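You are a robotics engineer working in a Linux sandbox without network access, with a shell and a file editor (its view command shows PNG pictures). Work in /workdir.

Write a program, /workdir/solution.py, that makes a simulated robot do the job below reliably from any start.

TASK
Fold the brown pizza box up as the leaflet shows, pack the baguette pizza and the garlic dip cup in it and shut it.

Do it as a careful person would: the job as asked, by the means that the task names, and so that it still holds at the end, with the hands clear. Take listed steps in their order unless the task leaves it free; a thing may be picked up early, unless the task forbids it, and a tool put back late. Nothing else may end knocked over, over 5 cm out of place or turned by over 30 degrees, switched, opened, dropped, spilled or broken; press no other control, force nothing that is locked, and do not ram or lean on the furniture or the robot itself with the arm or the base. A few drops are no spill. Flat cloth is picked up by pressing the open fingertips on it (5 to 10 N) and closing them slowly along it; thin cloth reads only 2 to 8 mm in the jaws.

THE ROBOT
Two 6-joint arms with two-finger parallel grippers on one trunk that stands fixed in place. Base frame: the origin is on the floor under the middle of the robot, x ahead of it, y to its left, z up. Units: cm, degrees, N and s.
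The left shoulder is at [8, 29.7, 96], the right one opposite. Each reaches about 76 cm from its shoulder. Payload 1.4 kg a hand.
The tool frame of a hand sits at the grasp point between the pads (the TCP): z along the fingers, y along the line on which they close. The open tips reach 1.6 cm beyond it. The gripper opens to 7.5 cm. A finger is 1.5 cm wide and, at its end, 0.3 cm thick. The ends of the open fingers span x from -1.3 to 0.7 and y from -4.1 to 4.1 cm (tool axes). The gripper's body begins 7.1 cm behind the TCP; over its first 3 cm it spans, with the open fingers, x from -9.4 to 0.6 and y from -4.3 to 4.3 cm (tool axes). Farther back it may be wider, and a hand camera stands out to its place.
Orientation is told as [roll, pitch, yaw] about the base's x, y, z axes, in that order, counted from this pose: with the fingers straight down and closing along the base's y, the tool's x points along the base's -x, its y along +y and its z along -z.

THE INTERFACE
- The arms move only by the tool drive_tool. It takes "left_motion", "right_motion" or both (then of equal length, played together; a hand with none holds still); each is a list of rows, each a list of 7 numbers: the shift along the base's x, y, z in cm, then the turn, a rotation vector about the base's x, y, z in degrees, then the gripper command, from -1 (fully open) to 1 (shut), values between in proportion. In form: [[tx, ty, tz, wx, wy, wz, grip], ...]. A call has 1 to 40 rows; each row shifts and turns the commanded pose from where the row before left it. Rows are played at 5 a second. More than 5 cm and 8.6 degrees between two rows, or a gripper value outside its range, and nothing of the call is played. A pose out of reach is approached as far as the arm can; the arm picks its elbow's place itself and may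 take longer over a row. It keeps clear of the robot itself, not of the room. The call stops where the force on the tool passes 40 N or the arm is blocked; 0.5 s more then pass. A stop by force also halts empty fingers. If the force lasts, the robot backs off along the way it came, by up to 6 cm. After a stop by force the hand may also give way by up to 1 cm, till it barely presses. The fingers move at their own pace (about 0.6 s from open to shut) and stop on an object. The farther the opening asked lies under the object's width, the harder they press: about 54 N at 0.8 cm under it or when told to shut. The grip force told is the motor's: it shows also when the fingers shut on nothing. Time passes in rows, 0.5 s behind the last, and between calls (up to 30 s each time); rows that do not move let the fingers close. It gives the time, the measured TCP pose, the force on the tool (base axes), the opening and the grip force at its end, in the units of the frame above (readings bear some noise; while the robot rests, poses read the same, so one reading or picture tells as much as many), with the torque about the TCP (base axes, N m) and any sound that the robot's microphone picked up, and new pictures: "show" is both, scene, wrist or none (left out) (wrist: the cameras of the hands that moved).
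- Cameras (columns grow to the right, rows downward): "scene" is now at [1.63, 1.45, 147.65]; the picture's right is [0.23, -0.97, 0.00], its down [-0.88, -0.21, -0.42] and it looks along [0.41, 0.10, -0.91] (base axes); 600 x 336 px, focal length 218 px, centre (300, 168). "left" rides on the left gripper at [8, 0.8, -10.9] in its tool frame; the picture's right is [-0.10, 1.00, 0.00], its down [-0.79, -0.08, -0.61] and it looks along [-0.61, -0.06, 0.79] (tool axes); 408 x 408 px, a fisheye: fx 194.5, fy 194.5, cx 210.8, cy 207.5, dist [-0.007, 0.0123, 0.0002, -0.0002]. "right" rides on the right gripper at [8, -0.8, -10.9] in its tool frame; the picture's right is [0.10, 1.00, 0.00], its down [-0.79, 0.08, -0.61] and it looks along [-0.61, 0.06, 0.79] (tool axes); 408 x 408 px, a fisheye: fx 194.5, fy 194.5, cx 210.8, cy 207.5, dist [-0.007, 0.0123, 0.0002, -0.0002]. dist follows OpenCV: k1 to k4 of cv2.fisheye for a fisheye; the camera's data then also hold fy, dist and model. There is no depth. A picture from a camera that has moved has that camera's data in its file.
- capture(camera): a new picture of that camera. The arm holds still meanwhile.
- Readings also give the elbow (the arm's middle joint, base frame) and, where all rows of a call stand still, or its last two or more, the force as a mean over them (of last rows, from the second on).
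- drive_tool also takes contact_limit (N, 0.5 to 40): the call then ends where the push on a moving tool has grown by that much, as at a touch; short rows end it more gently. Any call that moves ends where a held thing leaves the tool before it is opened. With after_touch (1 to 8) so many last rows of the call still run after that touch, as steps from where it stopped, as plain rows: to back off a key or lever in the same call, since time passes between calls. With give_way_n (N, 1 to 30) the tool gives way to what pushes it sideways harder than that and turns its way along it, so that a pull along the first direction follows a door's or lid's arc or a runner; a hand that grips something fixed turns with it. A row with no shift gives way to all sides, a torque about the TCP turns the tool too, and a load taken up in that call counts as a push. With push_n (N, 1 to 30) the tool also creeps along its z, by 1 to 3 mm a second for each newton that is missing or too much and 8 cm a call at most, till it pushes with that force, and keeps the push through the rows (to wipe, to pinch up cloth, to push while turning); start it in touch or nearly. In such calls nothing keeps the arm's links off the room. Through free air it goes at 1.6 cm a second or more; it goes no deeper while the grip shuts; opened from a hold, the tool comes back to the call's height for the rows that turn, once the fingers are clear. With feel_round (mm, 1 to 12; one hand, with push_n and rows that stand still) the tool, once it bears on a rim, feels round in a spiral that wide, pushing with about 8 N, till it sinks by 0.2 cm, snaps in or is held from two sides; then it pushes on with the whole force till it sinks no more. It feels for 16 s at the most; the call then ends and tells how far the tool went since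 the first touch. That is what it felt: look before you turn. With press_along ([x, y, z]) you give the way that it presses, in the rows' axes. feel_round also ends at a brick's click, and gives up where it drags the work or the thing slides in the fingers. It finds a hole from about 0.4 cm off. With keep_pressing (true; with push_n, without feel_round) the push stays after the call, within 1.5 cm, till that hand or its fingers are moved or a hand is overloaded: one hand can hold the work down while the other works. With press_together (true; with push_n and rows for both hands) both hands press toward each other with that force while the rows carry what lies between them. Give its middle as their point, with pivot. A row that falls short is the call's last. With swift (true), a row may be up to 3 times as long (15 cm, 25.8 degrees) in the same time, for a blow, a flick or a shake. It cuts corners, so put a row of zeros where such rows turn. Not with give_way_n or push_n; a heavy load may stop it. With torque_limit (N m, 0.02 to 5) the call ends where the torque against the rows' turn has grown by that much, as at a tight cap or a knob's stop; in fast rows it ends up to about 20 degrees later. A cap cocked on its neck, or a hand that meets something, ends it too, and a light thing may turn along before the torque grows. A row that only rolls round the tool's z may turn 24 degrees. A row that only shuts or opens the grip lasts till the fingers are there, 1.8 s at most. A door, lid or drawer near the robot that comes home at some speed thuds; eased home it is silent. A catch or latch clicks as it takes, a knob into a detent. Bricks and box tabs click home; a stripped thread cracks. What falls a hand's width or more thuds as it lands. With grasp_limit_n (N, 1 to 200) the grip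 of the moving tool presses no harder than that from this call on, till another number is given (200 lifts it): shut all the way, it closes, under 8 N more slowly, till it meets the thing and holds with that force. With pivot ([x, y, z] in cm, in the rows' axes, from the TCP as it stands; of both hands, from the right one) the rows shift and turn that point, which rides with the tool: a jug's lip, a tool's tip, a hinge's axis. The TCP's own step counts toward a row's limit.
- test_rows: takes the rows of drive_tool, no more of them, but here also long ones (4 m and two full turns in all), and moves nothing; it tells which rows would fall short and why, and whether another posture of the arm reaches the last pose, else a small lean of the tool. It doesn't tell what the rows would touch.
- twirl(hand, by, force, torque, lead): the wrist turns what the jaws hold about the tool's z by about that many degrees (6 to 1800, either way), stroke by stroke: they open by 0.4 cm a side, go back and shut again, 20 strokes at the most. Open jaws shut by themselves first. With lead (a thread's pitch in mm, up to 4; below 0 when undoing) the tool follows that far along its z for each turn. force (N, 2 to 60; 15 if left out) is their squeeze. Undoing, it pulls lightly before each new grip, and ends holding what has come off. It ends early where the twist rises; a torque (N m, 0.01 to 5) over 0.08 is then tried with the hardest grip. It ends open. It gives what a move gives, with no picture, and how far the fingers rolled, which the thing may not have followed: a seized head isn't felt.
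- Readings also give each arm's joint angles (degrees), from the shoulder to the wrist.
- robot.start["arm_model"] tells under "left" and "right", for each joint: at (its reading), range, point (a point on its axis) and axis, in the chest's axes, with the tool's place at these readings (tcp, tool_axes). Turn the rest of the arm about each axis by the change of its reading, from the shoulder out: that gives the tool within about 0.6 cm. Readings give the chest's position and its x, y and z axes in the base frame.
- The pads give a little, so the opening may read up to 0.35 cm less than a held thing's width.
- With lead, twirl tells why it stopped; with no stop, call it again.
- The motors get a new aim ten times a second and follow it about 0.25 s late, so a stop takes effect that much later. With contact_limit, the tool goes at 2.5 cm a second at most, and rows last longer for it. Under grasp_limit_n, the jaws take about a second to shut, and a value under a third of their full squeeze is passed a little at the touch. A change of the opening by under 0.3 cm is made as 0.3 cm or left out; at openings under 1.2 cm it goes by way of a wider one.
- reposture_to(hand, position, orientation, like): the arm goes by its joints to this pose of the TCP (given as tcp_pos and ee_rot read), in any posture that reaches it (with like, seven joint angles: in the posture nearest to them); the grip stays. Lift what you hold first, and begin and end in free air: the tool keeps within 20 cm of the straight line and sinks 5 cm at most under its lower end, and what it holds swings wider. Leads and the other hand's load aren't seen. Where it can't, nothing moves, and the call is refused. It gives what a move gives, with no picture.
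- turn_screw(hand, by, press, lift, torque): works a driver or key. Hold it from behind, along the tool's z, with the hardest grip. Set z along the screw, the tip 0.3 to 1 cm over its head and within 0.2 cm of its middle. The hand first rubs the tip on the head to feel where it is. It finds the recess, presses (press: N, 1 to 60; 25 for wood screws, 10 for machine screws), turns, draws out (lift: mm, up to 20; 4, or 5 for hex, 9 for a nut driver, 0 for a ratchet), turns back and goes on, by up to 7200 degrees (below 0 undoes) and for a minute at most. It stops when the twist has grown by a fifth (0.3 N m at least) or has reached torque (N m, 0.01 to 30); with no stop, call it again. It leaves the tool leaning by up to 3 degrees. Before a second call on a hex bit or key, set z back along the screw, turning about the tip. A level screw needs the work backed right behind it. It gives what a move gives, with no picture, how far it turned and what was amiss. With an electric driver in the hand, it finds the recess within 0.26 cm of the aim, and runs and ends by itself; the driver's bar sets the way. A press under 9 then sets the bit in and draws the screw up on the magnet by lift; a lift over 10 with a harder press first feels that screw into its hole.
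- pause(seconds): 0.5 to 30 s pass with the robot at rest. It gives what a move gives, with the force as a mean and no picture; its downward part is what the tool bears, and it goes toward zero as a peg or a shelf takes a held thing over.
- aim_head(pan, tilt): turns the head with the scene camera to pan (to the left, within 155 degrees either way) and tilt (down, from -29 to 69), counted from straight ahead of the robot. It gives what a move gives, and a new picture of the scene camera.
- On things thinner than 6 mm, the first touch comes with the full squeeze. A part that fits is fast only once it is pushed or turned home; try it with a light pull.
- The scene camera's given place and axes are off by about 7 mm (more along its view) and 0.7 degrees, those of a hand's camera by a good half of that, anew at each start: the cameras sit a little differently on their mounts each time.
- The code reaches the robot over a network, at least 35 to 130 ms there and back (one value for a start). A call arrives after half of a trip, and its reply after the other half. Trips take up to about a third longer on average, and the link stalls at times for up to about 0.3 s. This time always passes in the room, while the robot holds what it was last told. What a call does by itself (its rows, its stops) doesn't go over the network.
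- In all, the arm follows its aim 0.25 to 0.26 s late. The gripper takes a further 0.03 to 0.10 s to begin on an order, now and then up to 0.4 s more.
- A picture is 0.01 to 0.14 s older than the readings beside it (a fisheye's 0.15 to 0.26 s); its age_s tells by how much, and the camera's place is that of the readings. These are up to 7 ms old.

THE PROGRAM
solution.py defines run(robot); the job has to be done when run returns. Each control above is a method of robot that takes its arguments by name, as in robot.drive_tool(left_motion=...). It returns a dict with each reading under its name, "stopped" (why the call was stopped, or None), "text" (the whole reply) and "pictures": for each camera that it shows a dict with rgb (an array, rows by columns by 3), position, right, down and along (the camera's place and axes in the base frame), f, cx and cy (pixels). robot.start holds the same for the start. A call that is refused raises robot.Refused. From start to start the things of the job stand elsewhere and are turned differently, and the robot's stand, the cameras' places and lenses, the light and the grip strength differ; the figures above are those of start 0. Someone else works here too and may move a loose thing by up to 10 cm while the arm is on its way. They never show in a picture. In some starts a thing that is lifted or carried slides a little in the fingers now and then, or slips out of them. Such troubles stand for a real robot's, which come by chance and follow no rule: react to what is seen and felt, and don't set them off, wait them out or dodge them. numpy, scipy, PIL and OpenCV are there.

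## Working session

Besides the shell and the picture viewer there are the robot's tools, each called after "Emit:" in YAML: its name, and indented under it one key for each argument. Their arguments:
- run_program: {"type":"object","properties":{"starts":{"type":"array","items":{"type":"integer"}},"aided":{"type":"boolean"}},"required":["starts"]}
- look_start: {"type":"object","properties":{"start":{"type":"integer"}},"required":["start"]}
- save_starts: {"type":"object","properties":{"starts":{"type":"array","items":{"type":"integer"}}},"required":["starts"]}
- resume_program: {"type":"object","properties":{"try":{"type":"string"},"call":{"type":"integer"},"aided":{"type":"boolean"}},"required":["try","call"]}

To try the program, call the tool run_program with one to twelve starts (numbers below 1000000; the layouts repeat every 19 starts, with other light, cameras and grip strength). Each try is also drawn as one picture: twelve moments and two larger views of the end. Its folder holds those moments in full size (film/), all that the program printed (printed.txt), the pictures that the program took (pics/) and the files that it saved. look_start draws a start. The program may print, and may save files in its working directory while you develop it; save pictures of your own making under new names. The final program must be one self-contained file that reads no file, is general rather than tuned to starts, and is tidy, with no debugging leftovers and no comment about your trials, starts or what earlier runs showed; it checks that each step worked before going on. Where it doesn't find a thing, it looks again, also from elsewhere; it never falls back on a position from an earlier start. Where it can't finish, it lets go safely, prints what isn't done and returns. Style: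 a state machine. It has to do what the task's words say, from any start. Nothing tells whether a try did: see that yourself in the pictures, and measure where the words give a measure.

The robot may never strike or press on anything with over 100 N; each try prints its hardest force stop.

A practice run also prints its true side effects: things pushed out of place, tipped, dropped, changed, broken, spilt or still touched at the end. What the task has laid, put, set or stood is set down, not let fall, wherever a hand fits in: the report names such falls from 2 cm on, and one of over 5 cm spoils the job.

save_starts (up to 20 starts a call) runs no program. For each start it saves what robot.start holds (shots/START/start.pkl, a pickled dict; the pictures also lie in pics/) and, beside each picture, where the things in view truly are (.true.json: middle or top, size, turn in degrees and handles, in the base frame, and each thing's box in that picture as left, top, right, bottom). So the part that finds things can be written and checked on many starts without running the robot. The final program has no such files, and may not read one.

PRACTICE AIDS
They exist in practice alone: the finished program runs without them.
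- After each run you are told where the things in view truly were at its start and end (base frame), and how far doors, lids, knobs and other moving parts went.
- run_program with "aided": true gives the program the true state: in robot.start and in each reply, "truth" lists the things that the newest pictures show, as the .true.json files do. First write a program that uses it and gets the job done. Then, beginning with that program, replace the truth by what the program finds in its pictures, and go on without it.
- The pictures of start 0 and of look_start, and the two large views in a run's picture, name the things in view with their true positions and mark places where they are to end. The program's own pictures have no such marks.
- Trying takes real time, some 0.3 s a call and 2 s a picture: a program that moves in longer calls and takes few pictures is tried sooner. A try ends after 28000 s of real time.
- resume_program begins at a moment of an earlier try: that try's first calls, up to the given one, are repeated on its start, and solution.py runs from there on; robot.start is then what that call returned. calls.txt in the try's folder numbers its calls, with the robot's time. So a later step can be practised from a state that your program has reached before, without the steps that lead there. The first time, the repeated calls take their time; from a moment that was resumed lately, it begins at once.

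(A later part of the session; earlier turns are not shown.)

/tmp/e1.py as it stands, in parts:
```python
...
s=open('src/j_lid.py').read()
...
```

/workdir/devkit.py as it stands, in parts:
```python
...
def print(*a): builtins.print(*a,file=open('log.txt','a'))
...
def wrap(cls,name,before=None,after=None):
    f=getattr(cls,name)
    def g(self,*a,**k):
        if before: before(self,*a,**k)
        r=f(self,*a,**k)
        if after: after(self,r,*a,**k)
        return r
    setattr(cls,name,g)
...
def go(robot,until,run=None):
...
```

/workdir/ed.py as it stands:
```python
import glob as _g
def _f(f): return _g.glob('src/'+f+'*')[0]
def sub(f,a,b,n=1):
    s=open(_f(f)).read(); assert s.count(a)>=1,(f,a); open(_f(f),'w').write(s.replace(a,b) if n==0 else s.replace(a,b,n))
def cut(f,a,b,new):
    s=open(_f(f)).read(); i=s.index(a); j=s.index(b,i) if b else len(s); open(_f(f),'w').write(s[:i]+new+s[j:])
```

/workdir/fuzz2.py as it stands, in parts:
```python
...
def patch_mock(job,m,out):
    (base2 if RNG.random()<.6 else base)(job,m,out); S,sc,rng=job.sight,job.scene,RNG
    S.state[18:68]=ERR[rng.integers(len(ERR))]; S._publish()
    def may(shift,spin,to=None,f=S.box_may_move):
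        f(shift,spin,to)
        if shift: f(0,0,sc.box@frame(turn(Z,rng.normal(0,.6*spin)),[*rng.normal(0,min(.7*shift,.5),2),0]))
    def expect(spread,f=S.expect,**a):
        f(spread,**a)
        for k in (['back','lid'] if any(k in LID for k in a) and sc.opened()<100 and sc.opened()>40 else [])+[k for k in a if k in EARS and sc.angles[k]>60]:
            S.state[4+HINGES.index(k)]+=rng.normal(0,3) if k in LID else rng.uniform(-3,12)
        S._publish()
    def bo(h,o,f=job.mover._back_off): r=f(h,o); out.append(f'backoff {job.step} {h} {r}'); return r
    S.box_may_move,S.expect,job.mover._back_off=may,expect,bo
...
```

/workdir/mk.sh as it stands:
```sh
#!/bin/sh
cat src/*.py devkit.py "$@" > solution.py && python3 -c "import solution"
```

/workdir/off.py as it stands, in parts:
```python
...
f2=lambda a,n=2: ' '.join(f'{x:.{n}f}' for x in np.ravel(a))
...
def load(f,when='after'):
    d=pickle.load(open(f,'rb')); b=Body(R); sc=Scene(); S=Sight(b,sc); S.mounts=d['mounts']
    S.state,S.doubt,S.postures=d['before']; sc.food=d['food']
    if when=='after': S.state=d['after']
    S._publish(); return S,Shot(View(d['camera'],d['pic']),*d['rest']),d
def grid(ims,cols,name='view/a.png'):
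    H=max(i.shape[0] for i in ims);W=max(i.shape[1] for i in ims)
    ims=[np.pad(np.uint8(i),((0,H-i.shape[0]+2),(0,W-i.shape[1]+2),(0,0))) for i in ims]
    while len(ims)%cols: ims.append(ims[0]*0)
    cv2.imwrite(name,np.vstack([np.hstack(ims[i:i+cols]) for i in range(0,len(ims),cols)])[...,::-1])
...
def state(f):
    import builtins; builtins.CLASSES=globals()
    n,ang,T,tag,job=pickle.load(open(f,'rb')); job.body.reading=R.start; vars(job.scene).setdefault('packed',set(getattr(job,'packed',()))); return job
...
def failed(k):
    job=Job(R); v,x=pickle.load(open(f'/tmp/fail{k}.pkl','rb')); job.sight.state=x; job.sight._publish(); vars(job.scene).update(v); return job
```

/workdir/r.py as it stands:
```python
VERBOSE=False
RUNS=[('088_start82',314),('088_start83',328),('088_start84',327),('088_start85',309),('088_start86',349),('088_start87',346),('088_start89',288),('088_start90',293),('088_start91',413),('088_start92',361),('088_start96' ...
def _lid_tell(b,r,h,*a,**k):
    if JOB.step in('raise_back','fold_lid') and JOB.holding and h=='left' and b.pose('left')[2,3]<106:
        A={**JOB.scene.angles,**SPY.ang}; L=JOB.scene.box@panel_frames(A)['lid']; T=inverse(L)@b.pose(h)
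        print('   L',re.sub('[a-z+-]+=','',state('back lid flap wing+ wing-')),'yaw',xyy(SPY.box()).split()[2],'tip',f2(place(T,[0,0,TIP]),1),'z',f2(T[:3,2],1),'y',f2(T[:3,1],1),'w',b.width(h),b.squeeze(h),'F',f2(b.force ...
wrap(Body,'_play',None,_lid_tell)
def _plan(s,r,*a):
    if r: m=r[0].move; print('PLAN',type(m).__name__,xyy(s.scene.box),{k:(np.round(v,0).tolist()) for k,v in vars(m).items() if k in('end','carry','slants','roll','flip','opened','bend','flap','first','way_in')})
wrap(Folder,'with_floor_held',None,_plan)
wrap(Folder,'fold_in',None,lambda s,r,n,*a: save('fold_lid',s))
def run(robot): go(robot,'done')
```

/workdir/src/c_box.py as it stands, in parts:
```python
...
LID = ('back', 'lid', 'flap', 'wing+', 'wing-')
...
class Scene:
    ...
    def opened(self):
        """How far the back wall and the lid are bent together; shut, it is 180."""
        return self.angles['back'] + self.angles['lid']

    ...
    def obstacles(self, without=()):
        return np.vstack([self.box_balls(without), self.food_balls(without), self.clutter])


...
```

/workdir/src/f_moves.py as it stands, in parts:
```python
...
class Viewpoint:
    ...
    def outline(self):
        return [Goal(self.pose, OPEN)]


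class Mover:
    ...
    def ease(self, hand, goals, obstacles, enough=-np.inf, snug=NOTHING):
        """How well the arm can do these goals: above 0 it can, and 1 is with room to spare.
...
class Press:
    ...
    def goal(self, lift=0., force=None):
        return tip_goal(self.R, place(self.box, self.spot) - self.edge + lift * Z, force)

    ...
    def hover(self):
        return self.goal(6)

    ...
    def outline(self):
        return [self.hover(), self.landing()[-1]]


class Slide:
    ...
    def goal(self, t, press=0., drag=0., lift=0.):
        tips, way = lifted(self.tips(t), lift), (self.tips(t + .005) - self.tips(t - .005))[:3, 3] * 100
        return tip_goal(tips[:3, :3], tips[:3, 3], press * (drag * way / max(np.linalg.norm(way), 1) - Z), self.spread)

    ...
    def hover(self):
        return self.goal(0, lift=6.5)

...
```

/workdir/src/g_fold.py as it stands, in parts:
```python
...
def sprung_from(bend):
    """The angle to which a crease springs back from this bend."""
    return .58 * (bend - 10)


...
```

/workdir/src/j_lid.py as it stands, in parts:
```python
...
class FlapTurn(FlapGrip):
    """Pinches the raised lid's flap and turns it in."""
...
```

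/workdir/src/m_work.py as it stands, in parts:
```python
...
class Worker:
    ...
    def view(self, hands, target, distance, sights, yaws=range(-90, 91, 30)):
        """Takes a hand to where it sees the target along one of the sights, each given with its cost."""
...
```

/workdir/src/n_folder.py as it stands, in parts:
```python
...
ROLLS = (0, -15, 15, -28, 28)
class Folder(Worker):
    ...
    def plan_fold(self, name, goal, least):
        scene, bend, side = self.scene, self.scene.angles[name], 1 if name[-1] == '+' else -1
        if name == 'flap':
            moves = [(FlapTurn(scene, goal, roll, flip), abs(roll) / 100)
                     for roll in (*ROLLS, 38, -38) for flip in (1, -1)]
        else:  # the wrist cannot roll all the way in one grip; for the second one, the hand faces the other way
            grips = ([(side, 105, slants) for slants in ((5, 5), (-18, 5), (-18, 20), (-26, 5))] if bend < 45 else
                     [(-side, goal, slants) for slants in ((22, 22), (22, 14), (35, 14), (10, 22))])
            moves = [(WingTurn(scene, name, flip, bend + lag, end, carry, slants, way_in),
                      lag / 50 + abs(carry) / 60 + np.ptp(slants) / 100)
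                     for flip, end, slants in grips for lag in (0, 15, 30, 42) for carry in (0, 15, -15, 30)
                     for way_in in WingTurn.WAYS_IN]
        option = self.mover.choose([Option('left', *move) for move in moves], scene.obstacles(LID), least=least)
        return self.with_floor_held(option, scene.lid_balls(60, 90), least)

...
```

```bash
cd /workdir; cat > t.py <<'E'
exec(open('off.py').read())
import builtins; builtins.CLASSES=globals()
for k in (2,3,12,48,53):
    job=failed(k); print(k,f2(job.scene.box[:2,3],0),{n:round(job.scene.angles[n]) for n in LID})
rows=[]
for f in glob.glob('runs/09[4-9]*/state_*.pkl')+glob.glob('runs/1*/state_*.pkl'):
    n,ang,T,tag,job=pickle.load(open(f,'rb'))
    if tag in('fold_lid','pack','shut'): rows.append([job.scene.angles[n] for n in LID])
rows=np.array(rows); print(len(rows))
for name,m in (('before wings',(rows[:,3]<40)),('w+ done',(rows[:,3]>40)&(rows[:,4]<40)),('w- done',(rows[:,4]>40)&(rows[:,2]<40)),('flap done',rows[:,2]>40)):
    r=rows[m]; print(name,len(r),'back',f2(np.percentile(r[:,0],[0,10,50,90,100]),0),'lid',f2(np.percentile(r[:,1],[0,10,50,90,100]),0),'sum',f2(np.percentile(r[:,0]+r[:,1],[0,10,50,90,100]),0),'flap',f2(np.percentile(r[:,2],[0,50,100]),0))
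E
python3 t.py; cat src/j_lid.py
```

```text
2 42 11 {'back': 45, 'lid': 15, 'flap': 3, 'wing+': 89, 'wing-': 89}
3 42 11 {'back': 48, 'lid': 17, 'flap': 3, 'wing+': 89, 'wing-': 89}
12 47 7 {'back': 42, 'lid': 19, 'flap': 3, 'wing+': 89, 'wing-': 89}
48 43 12 {'back': 48, 'lid': 14, 'flap': 3, 'wing+': 89, 'wing-': 89}
53 43 11 {'back': 47, 'lid': 12, 'flap': 3, 'wing+': 89, 'wing-': 89}
178
before wings 26 back 14 17 41 43 43 lid 17 18 19 28 34 sum 45 48 61 62 62 flap 11 14 17
w+ done 26 back 0 8 40 42 43 lid 11 12 14 41 43 sum 43 47 55 57 57 flap 4 10 16
w- done 27 back 7 11 36 41 42 lid 8 10 12 41 42 sum 28 40 48 56 57 flap -28 -3 4
flap done 99 back 4 9 37 40 64 lid 6 9 15 58 116 sum 26 41 51 93 167 flap 64 66 108



# ---------------------------------------------------------------- the lid

LID_LENGTH = 18.13


def lid_point(opened, along, off, kink=0.):
    """A point of the lid as (v, z), with the back wall and lid bent by `opened` in all; `off` counts inwards.

    The crease between them takes a small part of the bend, or the `kink` that it has already.
    """
    back = min(opened - max(np.clip(opened / 5, 0, 14), kink), 90)
    hinge = np.array([9.55 + 4.32 * cos(back), CARD / 2 + 4.32 * sin(back)])
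    return hinge + along * np.array([cos(opened), sin(opened)]) + off * np.array([-sin(opened), cos(opened)])


class FlapGrip:
    """The jaws round the lid's flap, with the fingertips 1 cm from its crease."""
    SLOT, FLATTEST = 2.2, 55.  # the loose opening, and the most that the hand can lean over the table

    def __init__(self, scene, end, roll, flip):
        self.end, self.roll, self.flip, self.flap = end, roll, flip, scene.angles['flap']
        self.aim_at(scene)

    def aim_at(self, scene):
        self.box, self.opened, self.kink = scene.box, scene.opened(), scene.angles['lid']

    def axes(self, opened, bend):
        return grip_axes(self.box[:3, 1], min(90 - bend - opened, self.FLATTEST), self.roll, self.flip)

    def goal(self, opened, bend, width=0., back_off=0.):
        R = self.axes(opened, bend)
        tip = place(self.box, [0, *lid_point(opened, LID_LENGTH + cos(bend), sin(bend), self.kink)])
        return tip_goal(R, tip - back_off * R[:, 2], width=width)


class LidLift(FlapGrip):
    """Gets a fingertip under the flat lid's flap, pinches it and bends the lid up far enough to get behind it."""
    TAKEN = 8.  # the lid's angle at the pinch

    def scoop(self, under, lift=0., press=0.):
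        """The lower fingertip on the table, `under` the flap's edge."""
        R, (v, _) = self.axes(0, 0), lid_point(self.opened, LID_LENGTH + 3.35 * cos(self.flap) - under, 0)
        lower = place(self.box, [0, v, .3 + lift])
        return Goal(frame(R, lower - self.flip * R[:, 1] * self.SLOT / 2 - TIP * R[:, 2]), self.SLOT, -press * Z, lower)

    def hover(self):
        return self.scoop(-2, 6)

    def taking(self):
        return [self.scoop(-1.4, .8), self.scoop(-1.4, press=2), self.scoop(1.1, press=2),
                self.goal(max(self.TAKEN, self.opened), self.flap, self.SLOT)]

    def rest(self):
        return .45 * (self.end - 25)

    def lifting(self):
        return [self.goal(opened, self.flap) for opened in np.linspace(self.TAKEN, self.end, 10)[1:]]

    def lowering(self):
        return [self.goal(opened, self.flap) for opened in np.linspace(self.end, self.rest(), 7)[1:]]

    def leaving(self):
        return [self.goal(self.rest(), self.flap, 4.)] * 3 + [self.goal(self.rest(), self.flap, 4., 4)]

    def outline(self):
        return [self.hover(), self.taking()[2], *self.lifting()[::-4]]


class LidPush:
    """Shut fingers push the lid from behind, `u` off its middle; the hand's roll changes on the way."""
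    ALONG, LOWEST = 13., 14.  # where it is pushed, and the least angle at which the fingers get behind it
    ROLLS = [((first, last), abs(first) / 120 + abs(last) / 70) for first in (-15, -28, -42) for last in (0, -12, -24)]

    def __init__(self, scene, end, u, rolls, flip):
        self.box, self.end, self.u, self.rolls, self.flip = scene.box, end, u, rolls, flip
        self.first = max(scene.opened() - max(scene.angles['lid'] - 14, 0) / 4, self.LOWEST)
        self.beyond = 5 + 4 * max(cos(self.first + scene.angles['flap']), 0)  # clear of the flap's edge

    def goal(self, opened, push=0., aside=0., lift=0.):
        lean = np.interp(opened, [20, 60, 100, 160], [55, 52, 42, 26])
        along, off = np.interp(opened, [60, 160], [15.3, self.ALONG]), np.interp(opened + lean, [70, 110], [2.6, .3])
        v, z = lid_point(opened, along, -off)
        R = grip_axes(self.box[:3, 1], lean, np.interp(opened, [45, 120], self.rolls), self.flip)
        force = push * self.box[:3, :3] @ [0, -sin(opened), cos(opened)]
        return tip_goal(R, place(self.box, [self.u, v + aside, max(z, .6) + lift]), force)

    def hover(self):
        return self.goal(self.first, aside=self.beyond, lift=2)

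    def pushing(self):
        steps = np.linspace(self.first, self.end, int((self.end - self.first) / 6) + 3)
        return [self.goal(self.first, aside=4)] + [self.goal(opened, 1.5) for opened in steps]

    def leaving(self, rest):
        return [self.goal(opened) for opened in np.linspace(self.end - 6, rest, 6)] + [self.goal(rest, aside=5)]

    def outline(self):
        return [self.pushing()[0], self.hover(), *[self.goal(opened) for opened in np.linspace(self.end, 60, 4)]]


class FlapTurn(FlapGrip):
    """Pinches the raised lid's flap and turns it in."""
    WIDE = 5.

    def __init__(self, scene, end, roll, flip):
        super().__init__(scene, end, roll, flip)
        self.rest = max(sprung_from(end), self.flap)

    def hover(self):
        return self.goal(self.opened, self.flap, self.WIDE, 6)

    def taking(self):
        return [self.hover(), self.goal(self.opened, self.flap, self.WIDE)]

    def bending(self):
        return [self.goal(self.opened, bend) for bend in np.linspace(self.flap, self.end, 9)]

    def easing(self):
        return [self.goal(self.opened, bend) for bend in np.linspace(self.end, self.rest, 5)]

    def leaving(self):
        return [self.goal(self.opened, self.rest, self.WIDE, back_off) for back_off in (0, 6)]

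    def outline(self):
        return [self.hover(), *self.bending()[::4], self.leaving()[-1]]


class WingTurn:
    """Pinches a wing of the raised lid by its upper corner and rolls it in, from the angle `first` to `end`.

    The fingers point down the crease, but their edge keeps off it by `slants`, so that the inner one has room in
    the narrowing fold. The wrist may have its own room only if the lid is carried along by the angle `carry`.
    """
    CORNER, DEPTH, WIDE = 16.2, 2., 6.  # where along the lid the wing is taken, how deep, and with what opening
    WAYS_IN = ((7, 0), (1, 5))  # from over the lid's end or from beyond the wing's edge

    def __init__(self, scene, wing, flip, first, end, carry, slants, way_in):
        self.side, self.flip, self.bend = 1 if wing[-1] == '+' else -1, flip, scene.angles[wing]
        self.first, self.end, self.carry, self.slants, self.way_in = first, end, carry, slants, np.array(way_in)
        self.rest = max(sprung_from(end) + 6, self.bend)
        self.radius = 1.3 if end < 120 else 1.6 + self.DEPTH * sin(slants[0])
        self.aim_at(scene)

    def aim_at(self, scene):
        self.box, self.opened, self.kink = scene.box, scene.opened(), scene.angles['lid']

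    def goal(self, turned, carried=0., width=0., lag=0., off=(0, 0)):
        """The jaws' plane stands like a wing bent by `turned`; they are centred on one that is bent `lag` less."""
        slant = np.interp(turned, [max(self.first, 55), self.end], self.slants)
        slope = 0 if self.flip > 0 else 42  # the fingers have a straight edge and a sloping one
        edge = np.array([.6 * self.flip - self.DEPTH * sin(slope), 0, TIP - self.DEPTH * cos(slope)])
        ray, outside = (np.array([self.side * cos(angle), 0, sin(angle)]) for angle in (turned, turned - 90))
        z = -cos(slope + slant) * Y - sin(slope + slant) * ray
        x = self.flip * (sin(slope + slant) * Y - cos(slope + slant) * ray)
        R, opened = np.array([x, cross(z, x), z]).T, self.opened + carried
        at = (self.radius + off[1]) * ray + 2.2 * sin(lag) * outside + off[0] * Y
        lid = frame(turn(X, opened), [self.side * 8.58, *lid_point(opened, self.CORNER, 0, self.kink + .35 * carried)])
        return Goal(self.box @ lid @ frame(R, at - R @ edge), width)

    def around(self, bend, out=0.):
        turned = max(bend, self.first)
        return self.goal(turned, 0, self.WIDE, turned - bend, out * self.way_in)

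    def hover(self):
        return self.around(self.bend, 1)

    def taking(self):
        lag = self.first - self.bend  # jaws that close askew press the lid away from them
        return [self.hover(), self.around(self.bend), self.goal(self.first, 0, self.WIDE, lag / 2, (0, -lag / 70))]

    def bending(self):
        return [self.goal(*angles) for angles in np.linspace((self.first, 0), (self.end, self.carry), 9)]

    def easing(self):
        last = max(self.rest, self.first), 0
        return [self.goal(*angles) for angles in np.linspace((self.end, self.carry), last, 6)]

    def leaving(self):
        return [self.around(self.rest), self.around(self.rest, 1)]

    def outline(self):
        return [*self.bending()[::-2], self.hover(), self.around(self.bend), *self.leaving()]


class LidShut(LidPush):
    """Pushes the lid until it is ajar. The rear fingertip then keeps it down, while the front one
    reaches over its edge, bends the flap in and leads it behind the front wall.
    """
    LOWEST, AJAR, ENTERED = 24., 160., 173.
    LED = -7.8  # the v at which the fingertip leads the flap down
    HOME, SPRUNG = {'back': 89, 'lid': 92, 'flap': 86}, {'back': 48, 'lid': 52}

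    def __init__(self, scene, u, rolls, flip):
        super().__init__(scene, self.AJAR, u, rolls, flip)

    def straddle(self, opened, front, pull=0., press=1.5, lift=0.):
        """The rear fingertip on the lid and the front one at (v, z) = `front`."""
        rear = lid_point(opened, self.ALONG, -.3)
        span = front - rear
        R = grip_axes(self.box[:3, 1], atan(span[1], -span[0]), self.rolls[1], self.flip)
        middle, at = (place(self.box, [self.u, *point]) + lift * Z for point in (rear + span / 2, rear))
        return Goal(frame(R, middle - TIP * R[:, 2]), np.linalg.norm(span), pull * self.box[:3, 1] - press * Z, at)

    def reaching(self):
        along = [self.straddle(self.AJAR, lid_point(self.AJAR, self.ALONG + width, -.3 - .1 * width))
                 for width in np.arange(.8, 7.3, .8)]
        return along + [self.straddle(self.AJAR, lid_point(self.AJAR, 20.15, depth)) for depth in (0, 1, 1.9)]

    def leading(self, opened):
        return np.array([self.LED, lid_point(opened, LID_LENGTH, 0)[1] - 2])

    def bending(self):
        first, last = lid_point(self.AJAR, 20.15, 1.9), self.leading(165)
        return [self.straddle(self.AJAR + 5 * t, first + t * (last - first), 2.5 * t) for t in np.linspace(0, 1, 7)[1:]]

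    def entering(self):
        return [self.straddle(opened, self.leading(opened), 2.5) for opened in np.linspace(165, self.ENTERED, 5)[1:]]

    def pressing(self, press=10., lift=0.):
        return self.straddle(180, np.array([-9.9, 5.9]), 0, press, lift)

    def closing(self):
        return [self.straddle(174, np.array([-8.6, 5.3]), 1.5), self.straddle(175, np.array([-9.5, 5.8])),
                self.pressing(3), self.pressing()]

    def outline(self):
        return super().outline() + [self.reaching()[-1], self.entering()[-1], self.pressing()]
```

```bash
cd /workdir; cat > e.py <<'E'
from ed import *
cut('j_','class FlapTurn','    def hover(self):\n        return self.goal(self.opened, self.flap, self.WIDE, 6)','''class FlapTurn(FlapGrip):
    """Pinches the raised lid's flap and turns it in; a steep lid is drawn back by the angle `carry` meanwhile."""
    WIDE = 5.

    def __init__(self, scene, end, roll, flip, carry):
        super().__init__(scene, end, roll, flip)
        self.carry, self.rest = carry, max(sprung_from(end), self.flap)

''')
sub('j_','''        return [self.goal(self.opened, bend) for bend in np.linspace(self.flap, self.end, 9)]''',
'''        steps = np.linspace((self.opened, self.flap), (self.opened - self.carry, self.end), 9)
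        return [self.goal(*angles) for angles in steps]''')
sub('j_','''        return [self.goal(self.opened, bend) for bend in np.linspace(self.end, self.rest, 5)]''',
'''        steps = np.linspace((self.opened - self.carry, self.end), (self.opened, self.rest), 5)
        return [self.goal(*angles) for angles in steps]''')
sub('n_','''            moves = [(FlapTurn(scene, goal, roll, flip), abs(roll) / 100)
                     for roll in (*ROLLS, 38, -38) for flip in (1, -1)]''','''            moves = [(FlapTurn(scene, goal, roll, flip, carry), abs(roll) / 100 + carry / 12)
                     for roll in (*ROLLS, 38, -38) for flip in (1, -1) for carry in (0, 9, 18)]''')
E
python3 e.py
sed -i 's/    (base2 if RNG.random()<.6 else base)(job,m,out);/    job.fails=Counter(); (base2 if RNG.random()<.6 else base)(job,m,out);/' fuzz2.py
cat > t.py <<'E'
exec(open('off.py').read())
import builtins; builtins.CLASSES=globals()
def show(tag,job):
    p=job.plan_fold('flap',122,0); m=p and p[0].move
    print(tag,f2(job.scene.box[:2,3],0),round(job.scene.opened()),p and (m.carry,m.roll,m.flip,f2(job.mover.ease('left',m.outline(),job.scene.obstacles(LID)))))
for k in (2,3,12,48,53): show(k,failed(k))
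for f in sorted(glob.glob('runs/101*/state_*.pkl')):
    job=state(f); a=job.scene.angles
    if a['wing-']>40 and a['flap']<40: show(f,job)
E
python3 t.py
```

```text
2 42 11 60 (9, -28, 1, '0.13')
3 42 11 65 (18, -38, 1, '0.70')
12 47 7 61 (9, -38, 1, '0.37')
48 43 12 62 (9, -38, 1, '0.35')
53 43 11 59 (9, -38, 1, '0.90')
runs/101_start124/state_541.pkl 42 8 56 (9, -28, 1, '0.66')
runs/101_start125/state_595.pkl 45 5 39 (0, -28, 1, '1.00')
runs/101_start127/state_491.pkl 42 10 47 (0, -38, 1, '1.00')
runs/101_start128/state_555.pkl 43 8 33 (0, -28, 1, '1.00')
runs/101_start129/state_516.pkl 42 12 45 (0, -38, 1, '1.00')
runs/101_start130/state_454.pkl 42 14 46 (0, -38, 1, '1.00')
runs/101_start131/state_470.pkl 41 10 56 (0, -38, 1, '0.09')
runs/101_start132/state_598.pkl 46 8 51 (0, -38, 1, '0.98')
runs/101_start133/state_462.pkl 42 13 46 (0, -38, 1, '1.00')
runs/101_start134/state_540.pkl 44 10 57 (0, -38, 1, '0.57')
runs/101_start135/state_493.pkl 42 13 42 (0, -38, 1, '1.00')
runs/101_start136/state_646.pkl 39 10 53 (0, -38, 1, '0.41')
```

```bash
cd /workdir; export OMP_NUM_THREADS=1 OPENBLAS_NUM_THREADS=1; cat > x1.py <<'E'
_ft=FlapTurn.__init__
FORCED=[0]
def ft(s,scene,end,roll,flip,carry): _ft(s,scene,end,roll,flip,max(carry,FORCED[0]))
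FlapTurn.__init__=ft
wrap(Mover,'_back_off',None,lambda s,r,h,o: print('BACKOFF',h,r))
wrap(Worker,'search',None,lambda s,r,n,v: print('SEARCH',n,v,list(s.scene.food)))
_ff=find_food
def find_food(sight,shot,name,*a):
    return None if shot.view.camera=='scene' and name in BLIND else _ff(sight,shot,name,*a)
def run(robot):
    global BLIND
    k=int(abs(robot.start['left_tcp_pos'][0])*100); FORCED[0]=(9,18)[k%2]; BLIND=[['cup'],['baguette'],['cup','baguette']][k//2%3]
    print('FORCED',FORCED,BLIND); go(robot,'done')
E
./mk.sh r.py x1.py; nohup python3 fuzz2.py 78 200 > /tmp/f1 2>&1 &
```

```text
(no output)
```

Emit:
run_program:
  starts: [147,25,1057,24,1059,1128]
  aided: true

```text
start 147: the program ran to its end; ended at 1675 s after 624 calls; force stops 0; side effects: none; picture: runs/112_start147/film.png
truly, at the start (base frame, cm): brown pizza box middle [42.3, 7.5, 74.1], turned 5.0 degrees; baguette pizza middle [42.9, -18.7, 75.3], turned 151.0 degrees; brown pizza box inside top [42.3, 7.6, 74.3], turned 5.0 degrees; garlic dip cup middle [59.8, -13.9, 75.4], turned -13.0 degrees; brown pizza box left side middle [31.2, 6.5, 74.1], turned to 0.0 degrees (shut 90.0, open 0.0); brown pizza box left back ear middle [30.2, 18.1, 74.1], turned to 0.0 degrees (shut 90.0, open 0.0); brown pizza box back wall middle [41.3, 19.2, 74.1], turned to -0.0 degrees (shut 90.0, open 0.0); brown pizza box left front ear middle [32.2, -5.4, 74.1], turned to -0.0 degrees (shut 90.0, open 0.0); brown pizza box inner wall middle [43.8, -9.1, 74.1], turned to 0.0 degrees (shut 90.0, open 0.0); brown pizza box left lid wing middle [30.1, 29.7, 74.1], turned to 0.0 degrees (shut 90.0, open 0.0); brown pizza box wall top middle [43.6, -6.7, 74.1], turned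 to 0.0 degrees (shut 90.0, open 0.0); brown pizza box front wall middle [43.4, -4.2, 74.1], turned to -0.0 degrees (shut 90.0, open 0.0); brown pizza box lid middle [40.4, 30.3, 74.1], turned to 0.0 degrees (shut 90.0, open 0.0); brown pizza box right side middle [53.5, 8.4, 74.1], turned to 0.0 degrees (shut 90.0, open 0.0); brown pizza box right back ear middle [52.5, 20.1, 74.1], turned to 0.0 degrees (shut 90.0, open 0.0); brown pizza box right lid wing middle [50.6, 31.5, 74.1], turned to 0.0 degrees (shut 90.0, open 0.0)
truly, at the end (base frame, cm): brown pizza box inside top [42.7, 8.3, 74.3], turned -1.0 degrees; brown pizza box left back ear middle [36.3, 17.5, 76.3], turned to 91.1 degrees (shut 90.0, open 0.0)
truly, parts that move: brown pizza box left side turns from 90 (shut) to 0 (open) degrees: 0 at the start, 0 to 149 on the way, 89.5 at the end; brown pizza box left back ear turns from 90 (shut) to 0 (open) degrees: 0 at the start, -30.8 to 158.9 on the way, 91.1 at the end; brown pizza box back wall turns from 90 (shut) to 0 (open) degrees: -0 at the start, -0 to 90.6 on the way, 88.2 at the end; brown pizza box left front ear turns from 90 (shut) to 0 (open) degrees: -0 at the start, -30.2 to 154.4 on the way, 89.5 at the end; brown pizza box inner wall turns from 90 (shut) to 0 (open) degrees: 0 at the start, 0 to 109.2 on the way, 98.1 at the end; brown pizza box left lid wing turns from 90 (shut) to 0 (open) degrees: 0 at the start, -1.2 to 150.6 on the way, 88.5 at the end; brown pizza box wall top turns from 90 (shut) to 0 (open) degrees: 0 at the start, 0 to 98.1 on the way, 80.9 at the end; brown pizza box front wall turns from 90 (shut) to 0 (open) degrees: -0 at the start, -0.1 to 90.9 on the way, 89.4 at the end

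start 25: the program ran to its end; ended at 1646 s after 602 calls; force stops 0; side effects: none; picture: runs/112_start25/film.png
truly, at the start (base frame, cm): brown pizza box middle [42.2, 22.4, 74.1], turned 25.0 degrees; baguette pizza middle [37.0, -10.4, 75.3], turned 50.0 degrees; brown pizza box inside top [42.1, 22.6, 74.3], turned 25.0 degrees; garlic dip cup middle [60.4, -10.5, 75.4], turned -176.0 degrees; brown pizza box left side middle [32.0, 17.7, 74.1], turned to 0.0 degrees (shut 90.0, open 0.0); brown pizza box left back ear middle [27.1, 28.3, 74.1], turned to 0.0 degrees (shut 90.0, open 0.0); brown pizza box back wall middle [37.2, 33.0, 74.1], turned to -0.0 degrees (shut 90.0, open 0.0); brown pizza box left front ear middle [37.0, 6.9, 74.1], turned to 0.0 degrees (shut 90.0, open 0.0); brown pizza box front wall middle [47.1, 11.7, 74.1], turned to -0.0 degrees (shut 90.0, open 0.0); brown pizza box left lid wing middle [23.1, 39.2, 74.1], turned to 0.0 degrees (shut 90.0, open 0.0); brown pizza box wall top middle [48.1, 9.5, 74.1], turned to 0.0 degrees (shut 90.0, open 0.0); brown pizza box right side middle [52.3, 27.1, 74.1], turned to 0.0 degrees (shut 90.0, open 0.0); brown pizza box lid middle [32.6, 43.2, 74.1], turned to 0.0 degrees (shut 90.0, open 0.0); brown pizza box right back ear middle [47.4, 37.7, 74.1], turned to 0.0 degrees (shut 90.0, open 0.0); brown pizza box inner wall middle [49.1, 7.3, 74.1], turned to 0.0 degrees (shut 90.0, open 0.0); brown pizza box right front ear middle [57.3, 16.3, 74.1], turned to -0.0 degrees (shut 90.0, open 0.0)
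truly, at the end (base frame, cm): brown pizza box middle [41.7, 12.3, 74.1], turned 4.0 degrees; brown pizza box inside top [41.7, 12.5, 74.3], turned 4.0 degrees; brown pizza box left back ear middle [34.5, 21.1, 76.3], turned to 90.3 degrees (shut 90.0, open 0.0); brown pizza box back wall middle [41.1, 22.0, 76.3], turned to 87.6 degrees (shut 90.0, open 0.0)
truly, parts that move: brown pizza box left side turns from 90 (shut) to 0 (open) degrees: 0 at the start, 0 to 146.6 on the way, 89.5 at the end; brown pizza box left back ear turns from 90 (shut) to 0 (open) degrees: 0 at the start, -27.9 to 171.7 on the way, 90.3 at the end; brown pizza box back wall turns from 90 (shut) to 0 (open) degrees: -0 at the start, -0 to 90.6 on the way, 87.6 at the end; brown pizza box left front ear turns from 90 (shut) to 0 (open) degrees: 0 at the start, -27.9 to 151.3 on the way, 89.5 at the end; brown pizza box front wall turns from 90 (shut) to 0 (open) degrees: -0 at the start, -0.1 to 90.7 on the way, 89.4 at the end; brown pizza box left lid wing turns from 90 (shut) to 0 (open) degrees: 0 at the start, 0 to 150.2 on the way, 88.3 at the end; brown pizza box wall top turns from 90 (shut) to 0 (open) degrees: 0 at the start, 0 to 98.1 on the way, 81.1 at the end; brown pizza box right side turns from 90 (shut) to 0 (open) degrees: 0 at the start, 0 to 152.2 on the way, 89.9 at the end

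start 1057: the program ran to its end; ended at 2096 s after 770 calls; force stops 0; side effects: none; picture: runs/112_start1057/film.png
truly, at the start (base frame, cm): brown pizza box middle [48.6, 17.3, 74.1], turned -16.0 degrees; baguette pizza middle [46.9, -7.4, 75.3], turned -160.0 degrees; brown pizza box inside top [48.7, 17.5, 74.3], turned -16.0 degrees; garlic dip cup middle [65.4, 2.3, 75.4], turned 54.0 degrees; brown pizza box left side middle [37.8, 20.4, 74.1], turned to 0.0 degrees (shut 90.0, open 0.0); brown pizza box left back ear middle [41.0, 31.6, 74.1], turned to 0.0 degrees (shut 90.0, open 0.0); brown pizza box left front ear middle [34.6, 8.9, 74.1], turned to -0.0 degrees (shut 90.0, open 0.0); brown pizza box back wall middle [51.8, 28.6, 74.1], turned to -0.0 degrees (shut 90.0, open 0.0); brown pizza box front wall middle [45.4, 6.0, 74.1], turned to -0.0 degrees (shut 90.0, open 0.0); brown pizza box left lid wing middle [45.1, 42.5, 74.1], turned to 0.0 degrees (shut 90.0, open 0.0); brown pizza box wall top middle [44.7, 3.6, 74.1], turned to 0.0 degrees (shut 90.0, open 0.0); brown pizza box inner wall middle [44.1, 1.3, 74.1], turned to 0.0 degrees (shut 90.0, open 0.0); brown pizza box lid middle [54.9, 39.4, 74.1], turned to 0.0 degrees (shut 90.0, open 0.0); brown pizza box right side middle [59.4, 14.3, 74.1], turned to 0.0 degrees (shut 90.0, open 0.0); brown pizza box right back ear middle [62.6, 25.5, 74.1], turned to 0.0 degrees (shut 90.0, open 0.0); brown pizza box right front ear middle [56.1, 2.8, 74.1], turned to -0.0 degrees (shut 90.0, open 0.0)
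truly, at the end (base frame, cm): brown pizza box inside top [43.8, 12.3, 74.3], turned -1.0 degrees; brown pizza box left back ear middle [37.5, 21.6, 76.3], turned to 89.4 degrees (shut 90.0, open 0.0); brown pizza box back wall middle [44.1, 21.8, 76.3], turned to 87.2 degrees (shut 90.0, open 0.0)
truly, parts that move: brown pizza box left side turns from 90 (shut) to 0 (open) degrees: 0 at the start, 0 to 155.8 on the way, 90.5 at the end; brown pizza box left back ear turns from 90 (shut) to 0 (open) degrees: 0 at the start, -62.3 to 167.6 on the way, 89.4 at the end; brown pizza box left front ear turns from 90 (shut) to 0 (open) degrees: -0 at the start, -62.4 to 153.5 on the way, 89.6 at the end; brown pizza box back wall turns from 90 (shut) to 0 (open) degrees: -0 at the start, -0 to 90.7 on the way, 87.2 at the end; brown pizza box front wall turns from 90 (shut) to 0 (open) degrees: -0 at the start, -0.1 to 90.7 on the way, 89.3 at the end; brown pizza box left lid wing turns from 90 (shut) to 0 (open) degrees: 0 at the start, -0.2 to 150.9 on the way, 88.5 at the end; brown pizza box wall top turns from 90 (shut) to 0 (open) degrees: 0 at the start, 0 to 97.8 on the way, 89.9 at the end; brown pizza box inner wall turns from 90 (shut) to 0 (open) degrees: 0 at the start, 0 to 108.8 on the way, 89.2 at the end

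start 24: the program ran to its end; ended at 1754 s after 663 calls; force stops 0; side effects: none; picture: runs/112_start24/film.png
truly, at the start (base frame, cm): brown pizza box middle [47.3, 13.4, 74.1], turned -17.0 degrees; baguette pizza middle [43.9, -8.3, 75.3], turned 144.0 degrees; brown pizza box inside top [47.4, 13.5, 74.3], turned -17.0 degrees; garlic dip cup middle [64.3, -4.7, 75.4], turned 177.0 degrees; brown pizza box left side middle [36.6, 16.6, 74.1], turned to 0.0 degrees (shut 90.0, open 0.0); brown pizza box left front ear middle [33.1, 5.2, 74.1], turned to 0.0 degrees (shut 90.0, open 0.0); brown pizza box left back ear middle [40.0, 27.8, 74.1], turned to 0.0 degrees (shut 90.0, open 0.0); brown pizza box front wall middle [43.9, 2.1, 74.1], turned to -0.0 degrees (shut 90.0, open 0.0); brown pizza box wall top middle [43.2, -0.2, 74.1], turned to -0.0 degrees (shut 90.0, open 0.0); brown pizza box inner wall middle [42.5, -2.6, 74.1], turned to -0.0 degrees (shut 90.0, open 0.0); brown pizza box back wall middle [50.7, 24.6, 74.1], turned to -0.0 degrees (shut 90.0, open 0.0); brown pizza box left lid wing middle [44.2, 38.6, 74.1], turned to 0.0 degrees (shut 90.0, open 0.0); brown pizza box right side middle [58.1, 10.1, 74.1], turned to 0.0 degrees (shut 90.0, open 0.0); brown pizza box right front ear middle [54.6, -1.3, 74.1], turned to -0.0 degrees (shut 90.0, open 0.0); brown pizza box lid middle [54.0, 35.3, 74.1], turned to 0.0 degrees (shut 90.0, open 0.0); brown pizza box right back ear middle [61.4, 21.3, 74.1], turned to 0.0 degrees (shut 90.0, open 0.0)
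truly, at the end (base frame, cm): brown pizza box middle [41.5, 13.5, 74.1], turned 2.0 degrees; brown pizza box inside top [41.4, 13.7, 74.3], turned 2.0 degrees; brown pizza box left back ear middle [34.5, 22.5, 76.3], turned to 91.2 degrees (shut 90.0, open 0.0); brown pizza box back wall middle [41.2, 23.1, 76.3], turned to 88.4 degrees (shut 90.0, open 0.0)
truly, parts that move: brown pizza box left side turns from 90 (shut) to 0 (open) degrees: 0 at the start, 0 to 147.7 on the way, 89.4 at the end; brown pizza box left front ear turns from 90 (shut) to 0 (open) degrees: 0 at the start, -26.9 to 152.4 on the way, 89.5 at the end; brown pizza box left back ear turns from 90 (shut) to 0 (open) degrees: 0 at the start, -27.4 to 163.5 on the way, 91.2 at the end; brown pizza box front wall turns from 90 (shut) to 0 (open) degrees: -0 at the start, -0.1 to 90.8 on the way, 89.4 at the end; brown pizza box wall top turns from 90 (shut) to 0 (open) degrees: -0 at the start, -0 to 98.1 on the way, 82.2 at the end; brown pizza box inner wall turns from 90 (shut) to 0 (open) degrees: -0 at the start, -1.3 to 109.6 on the way, 96.8 at the end; brown pizza box back wall turns from 90 (shut) to 0 (open) degrees: -0 at the start, -0 to 90.6 on the way, 88.4 at the end; brown pizza box left lid wing turns from 90 (shut) to 0 (open) degrees: 0 at the start, -0.5 to 150.4 on the way, 88.5 at the end

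start 1059: the program ran to its end; ended at 1516 s after 566 calls; force stops 0; side effects: none; picture: runs/112_start1059/film.png
truly, at the start (base frame, cm): brown pizza box middle [42.3, 7.5, 74.1], turned 5.0 degrees; baguette pizza middle [42.9, -18.7, 75.3], turned 151.0 degrees; brown pizza box inside top [42.3, 7.6, 74.3], turned 5.0 degrees; garlic dip cup middle [59.8, -13.9, 75.4], turned -13.0 degrees; brown pizza box lid flap middle [39.4, 41.0, 74.1], turned to 0.0 degrees (shut 90.0, open 0.0); brown pizza box inner wall middle [43.8, -9.1, 74.1], turned to 0.0 degrees (shut 90.0, open 0.0); brown pizza box left front ear middle [32.2, -5.4, 74.1], turned to -0.0 degrees (shut 90.0, open 0.0); brown pizza box wall top middle [43.6, -6.7, 74.1], turned to 0.0 degrees (shut 90.0, open 0.0); brown pizza box front wall middle [43.4, -4.2, 74.1], turned to -0.0 degrees (shut 90.0, open 0.0); brown pizza box lid middle [40.4, 30.3, 74.1], turned to 0.0 degrees (shut 90.0, open 0.0); brown pizza box left lid wing middle [30.1, 29.7, 74.1], turned to 0.0 degrees (shut 90.0, open 0.0); brown pizza box right lid wing middle [50.6, 31.5, 74.1], turned to 0.0 degrees (shut 90.0, open 0.0); brown pizza box right front ear middle [54.5, -3.4, 74.1], turned to -0.0 degrees (shut 90.0, open 0.0); brown pizza box left side middle [31.2, 6.5, 74.1], turned to 0.0 degrees (shut 90.0, open 0.0); brown pizza box back wall middle [41.3, 19.2, 74.1], turned to -0.0 degrees (shut 90.0, open 0.0); brown pizza box left back ear middle [30.2, 18.1, 74.1], turned to 0.0 degrees (shut 90.0, open 0.0)
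truly, at the end (base frame, cm): brown pizza box middle [44.2, 7.6, 74.1], turned 3.0 degrees; brown pizza box inside top [44.2, 7.8, 74.3], turned 3.0 degrees
truly, parts that move: brown pizza box lid flap turns from 90 (shut) to 0 (open) degrees: 0 at the start, -7.2 to 121 on the way, 85.8 at the end; brown pizza box inner wall turns from 90 (shut) to 0 (open) degrees: 0 at the start, -0.2 to 109.2 on the way, 96 at the end; brown pizza box left front ear turns from 90 (shut) to 0 (open) degrees: -0 at the start, -38.8 to 151.8 on the way, 89.5 at the end; brown pizza box wall top turns from 90 (shut) to 0 (open) degrees: 0 at the start, 0 to 97.7 on the way, 83 at the end; brown pizza box front wall turns from 90 (shut) to 0 (open) degrees: -0 at the start, -0.1 to 90.7 on the way, 89.4 at the end; brown pizza box lid turns from 90 (shut) to 0 (open) degrees: 0 at the start, -0.6 to 94 on the way, 94 at the end; brown pizza box left lid wing turns from 90 (shut) to 0 (open) degrees: 0 at the start, 0 to 150.9 on the way, 88.5 at the end; brown pizza box right lid wing turns from 90 (shut) to 0 (open) degrees: 0 at the start, 0 to 149.1 on the way, 88.1 at the end

start 1128: the program ran to its end; ended at 1608 s after 588 calls; force stops 1, the hardest at 40 N; side effects: none; picture: runs/112_start1128/film.png
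truly, at the start (base frame, cm): brown pizza box middle [40.7, 20.2, 74.1], turned 25.0 degrees; baguette pizza middle [38.6, -3.0, 75.3], turned 3.0 degrees; brown pizza box inside top [40.6, 20.4, 74.3], turned 25.0 degrees; garlic dip cup middle [39.2, -15.0, 75.4], turned -1.0 degrees; brown pizza box back wall middle [35.8, 30.9, 74.1], turned to -0.0 degrees (shut 90.0, open 0.0); brown pizza box left side middle [30.5, 15.5, 74.1], turned to 0.0 degrees (shut 90.0, open 0.0); brown pizza box left back ear middle [25.6, 26.1, 74.1], turned to 0.0 degrees (shut 90.0, open 0.0); brown pizza box right side middle [50.9, 24.9, 74.1], turned to 0.0 degrees (shut 90.0, open 0.0); brown pizza box right back ear middle [46.0, 35.5, 74.1], turned to 0.0 degrees (shut 90.0, open 0.0); brown pizza box front wall middle [45.6, 9.6, 74.1], turned to -0.0 degrees (shut 90.0, open 0.0); brown pizza box lid middle [31.1, 41.0, 74.1], turned to 0.0 degrees (shut 90.0, open 0.0); brown pizza box left lid wing middle [21.6, 37.0, 74.1], turned to 0.0 degrees (shut 90.0, open 0.0); brown pizza box left front ear middle [35.5, 4.7, 74.1], turned to -0.0 degrees (shut 90.0, open 0.0); brown pizza box wall top middle [46.6, 7.3, 74.1], turned to 0.0 degrees (shut 90.0, open 0.0); brown pizza box right lid wing middle [40.3, 45.6, 74.1], turned to 0.0 degrees (shut 90.0, open 0.0); brown pizza box inner wall middle [47.6, 5.1, 74.1], turned to 0.0 degrees (shut 90.0, open 0.0)
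truly, at the end (base frame, cm): brown pizza box inside top [41.2, 13.6, 74.3], turned 4.0 degrees; brown pizza box back wall middle [40.6, 23.1, 76.3], turned to 87.7 degrees (shut 90.0, open 0.0)
truly, parts that move: brown pizza box back wall turns from 90 (shut) to 0 (open) degrees: -0 at the start, -0 to 90.6 on the way, 87.7 at the end; brown pizza box left side turns from 90 (shut) to 0 (open) degrees: 0 at the start, 0 to 147.8 on the way, 89.5 at the end; brown pizza box left back ear turns from 90 (shut) to 0 (open) degrees: 0 at the start, -32.7 to 170.3 on the way, 90.6 at the end; brown pizza box right side turns from 90 (shut) to 0 (open) degrees: 0 at the start, 0 to 149.2 on the way, 89.6 at the end; brown pizza box right back ear turns from 90 (shut) to 0 (open) degrees: 0 at the start, -38.9 to 163.1 on the way, 89.5 at the end; brown pizza box front wall turns from 90 (shut) to 0 (open) degrees: -0 at the start, -0.1 to 90.7 on the way, 89.4 at the end; brown pizza box lid turns from 90 (shut) to 0 (open) degrees: 0 at the start, -0.2 to 94.4 on the way, 94.4 at the end; brown pizza box left lid wing turns from 90 (shut) to 0 (open) degrees: 0 at the start, -0.2 to 151 on the way, 88.7 at the end
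```

```bash
cd /workdir; for d in runs/112_*; do echo == $d; grep -E "^(FORCED|SEARCH|BACKOFF|END|CRASH|Not done|The box|PLAN FlapTurn|[a-z_]+: )" $d/log.txt | cut -c1-190; done; cat /tmp/f1 | wc -l; grep -h -E "SETBACK|CRASH" /tmp/f1 | sed 's/(the arms cannot reach for the next move)/(reach)/g' | cut -c1-420; pgrep -f fuzz2
```

```text
== runs/112_start1057
FORCED [9] ['cup', 'baguette']
SEARCH cup (10, 58) ['baguette']
SEARCH cup (-10, 55) ['baguette']
SEARCH cup (28, 52) ['baguette']
survey: the cup is not in sight
SEARCH cup (10, 58) ['baguette']
SEARCH cup (-10, 55) ['baguette']
SEARCH cup (28, 52) ['baguette']
survey: the cup is not in sight
SEARCH cup (10, 58) ['baguette']
SEARCH cup (-10, 55) ['baguette']
SEARCH cup (28, 52) ['baguette']
survey: the cup is not in sight
SEARCH cup (10, 58) ['baguette']
SEARCH cup (-10, 55) ['baguette']
SEARCH cup (28, 52) ['baguette']
survey: the cup is not in sight
SEARCH cup (10, 58) ['baguette']
SEARCH cup (-10, 55) ['baguette', 'cup']
PLAN FlapTurn 43.8 11.9 -2.4 {'end': 122, 'roll': -28, 'flip': 1, 'flap': -6.0, 'opened': 49.0, 'carry': 9}
The box is folded, packed and shut.
END t=2096 #770 side-=90 bear-=89 fear-=90 back=87 front=89 wing-=88 top=90 inner=89 lid=95 side+=90 bear+=89 fear+=90 wing+=89 flap=85
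== runs/112_start1059
FORCED [9] ['baguette']
SEARCH baguette (10, 58) ['cup', 'baguette']
PLAN FlapTurn 44.2 7.4 1.2 {'end': 122, 'roll': -28, 'flip': 1, 'flap': -9.0, 'opened': 33.0, 'carry': 9}
The box is folded, packed and shut.
END t=1516 #566 flap=86 inner=96 fear-=90 top=83 front=89 lid=94 wing-=88 wing+=88 fear+=90 side-=89 back=88 bear-=91 side+=89 bear+=91
== runs/112_start1128
FORCED [9] ['baguette']
SEARCH baguette (10, 58) ['cup', 'baguette']
PLAN FlapTurn 41.8 12.6 4.2 {'end': 122, 'roll': -28, 'flip': 1, 'flap': -6.0, 'opened': 50.0, 'carry': 9}
The box is folded, packed and shut.
END t=1608 #588 back=88 side-=90 bear-=91 side+=90 bear+=90 front=89 lid=94 wing-=89 fear-=90 top=81 wing+=88 inner=98 flap=85 fear+=90
== runs/112_start147
FORCED [9] ['baguette']
SEARCH baguette (10, 58) ['cup', 'baguette']
PLAN FlapTurn 42.5 7.8 -1.1 {'end': 122, 'roll': -28, 'flip': 1, 'flap': -4.0, 'opened': 50.0, 'carry': 9}
The box is folded, packed and shut.
END t=1675 #624 side-=90 bear-=91 back=88 fear-=90 inner=98 wing-=88 top=81 front=89 lid=94 side+=90 bear+=91 wing+=88 flap=86 fear+=90
== runs/112_start24
FORCED [18] ['cup', 'baguette']
SEARCH cup (10, 58) ['cup', 'baguette']
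SEARCH cup (-10, 55) ['baguette', 'cup']
SEARCH cup (28, 52) ['baguette', 'cup']
survey: the cup is not in sight
PLAN FlapTurn 41.5 12.6 1.1 {'end': 122, 'roll': -28, 'flip': 1, 'flap': -6.0, 'opened': 55.0, 'carry': 18}
The box is folded, packed and shut.
END t=1754 #663 side-=89 fear-=90 bear-=91 front=89 top=82 inner=97 back=88 wing-=88 side+=89 fear+=90 lid=94 bear+=91 flap=86 wing+=88
== runs/112_start25
FORCED [9] ['cup', 'baguette']
SEARCH baguette (10, 58) ['baguette', 'cup']
PLAN FlapTurn 42.2 11.9 5.5 {'end': 122, 'roll': -28, 'flip': 1, 'flap': -6.0, 'opened': 52.0, 'carry': 9}
The box is folded, packed and shut.
END t=1646 #602 side-=90 bear-=90 back=88 fear-=90 front=89 wing-=88 top=81 side+=90 lid=94 bear+=89 inner=98 fear+=90 flap=85 wing+=88
122
157 5: edge 30.5 -18.0 | slide>40 15 2 | bag 44 -9 141 (18)>56 -13 180 | slide>42 15 -6 | slide>42 21 -6 | roll -5 -15 | slide>42 11 6 | bag 56 -13 180 (16)>43 9 -150 | cup 65 -6 0 (3) | !!cup to 73 -2 0 | (the cup has been moved) | cup 73 -2 0 (3) | (no way to carry the cup) | cup 73 -2 0 (3) | (no way to carry the cup) | cup 73 -2 0 (3) | (no way to carry the cup) | SETBACK in pack: no way to carry the cup [330 cal
```

```bash
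cd /workdir; ls runs/112_start1057/pics | grep png | sed -n 10,30p | tr '\n' ' '; echo; ls runs/112_start24/pics | grep png | sed -n 10,30p| tr '\n' ' '; sed -n 1,30p runs/112_start24/log.txt | cut -c1-150
```

```text
020_right.png 022_right.png 025_right.png 027_right.png 030_scene.png 031_scene.png 034_right.png 036_left.png 041_scene.png 042_scene.png 045_right.png 047_left.png 052_scene.png 053_scene.png 056_right.png 058_left.png 062_scene.png 063_scene.png 064_scene.png 065_scene.png 067_left.png 
022_right.png 024_right.png 027_right.png 029_right.png 034_scene.png 035_scene.png 037_right.png 040_scene.png 041_scene.png 043_right.png 046_scene.png 047_scene.png 049_right.png 052_scene.png 053_scene.png 054_scene.png 055_scene.png 057_left.png 060_left.png 062_left.png 065_left.png FORCED [18] ['cup', 'baguette']
  #4 find True 0.1 0.3 0.1 0.6 
SEARCH cup (10, 58) ['cup', 'baguette']
SEARCH cup (-10, 55) ['baguette', 'cup']
SEARCH cup (28, 52) ['baguette', 'cup']
survey: the cup is not in sight
  #41 find True -0.4 0.0 -0.0 0.9 
=== survey at #41 t=111 #41 
  #43 find True -0.4 0.1 0.0 0.9 
=== make_room at #62 t=157 #62 
SLIDE 46.9 13.4 -16.3 -> 40.0 15.0 2.0
  #64 food baguette  43.8 -8.1 144.0 true 43.9 -8.3 75.3 144.0 1.0
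CARRY right baguette 43.8 -8.1 144.0 -> 56.5 -13.6 180.0 true 43.9 -8.3 75.3 144.0 1.0
  #66 food baguette  43.9 -8.2 144.0 true 43.9 -8.3 75.3 144.0 1.0
  #69 held right 4.78 2.3 0.2 -0.1 -1.0 true 44.2 -8.0 75.4 147.0 2.0
  #70 held right 4.78 2.5 0.3 -0.0 -1.0 true 56.3 -13.6 76.5 -177.0 1.0
  #71 food baguette {'held': True} 55.9 -13.3 -177.0 true 56.3 -13.6 76.5 -177.0 1.0
  #74 food baguette  56.7 -13.5 -178.5 true 56.7 -13.9 75.3 -180.0 0.0
  slide from 46.8 13.4 -16.3 ('left', '0 4', '1.0 0.0 0.0', '0.0 0.0 -1.0')
  #79 box moved -2.1 0.0 3.0
  #80 box moved -4.5 1.4 2.0
  slide from 40.2 14.7 -11.1 ('left', '0 4', '0.9 -0.5 0.0', '0.0 0.0 -1.0')
  #88 box moved 1.3 -0.6 4.0
  #89 box moved -1.8 1.0 1.0
  slide from 39.8 15.2 -6.1 ('left', '0 4', '0.9 -0.5 0.0', '0.0 0.0 -1.0')
  #97 box moved 0.9 -0.8 3.0
  #98 box moved -0.8 0.7 0.0
  slide from 39.9 15.2 -3.0 ('left', '0 4', '0.9 -0.5 0.0', '0.0 0.0 -1.0')
  #106 box moved 0.9 -0.6 3.0
  #107 box moved -0.8 0.8 0.0
```

```bash
cd /workdir; python3 -c "
exec(open('off.py').read())
fs=['runs/112_start1057/pics/034_right.png','runs/112_start1057/pics/036_left.png','runs/112_start24/pics/037_right.png']
grid([cv2.imread(f)[...,::-1] for f in fs],3)
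for f in fs: j=json.load(open(f.replace('png','json'))); print(f2(j['position'],0),f2(j['along']))"
```

```text
34 -12 108 0.60 0.03 -0.80
41 37 108 0.70 -0.27 -0.66
33 -15 108 0.47 -0.13 -0.87
```

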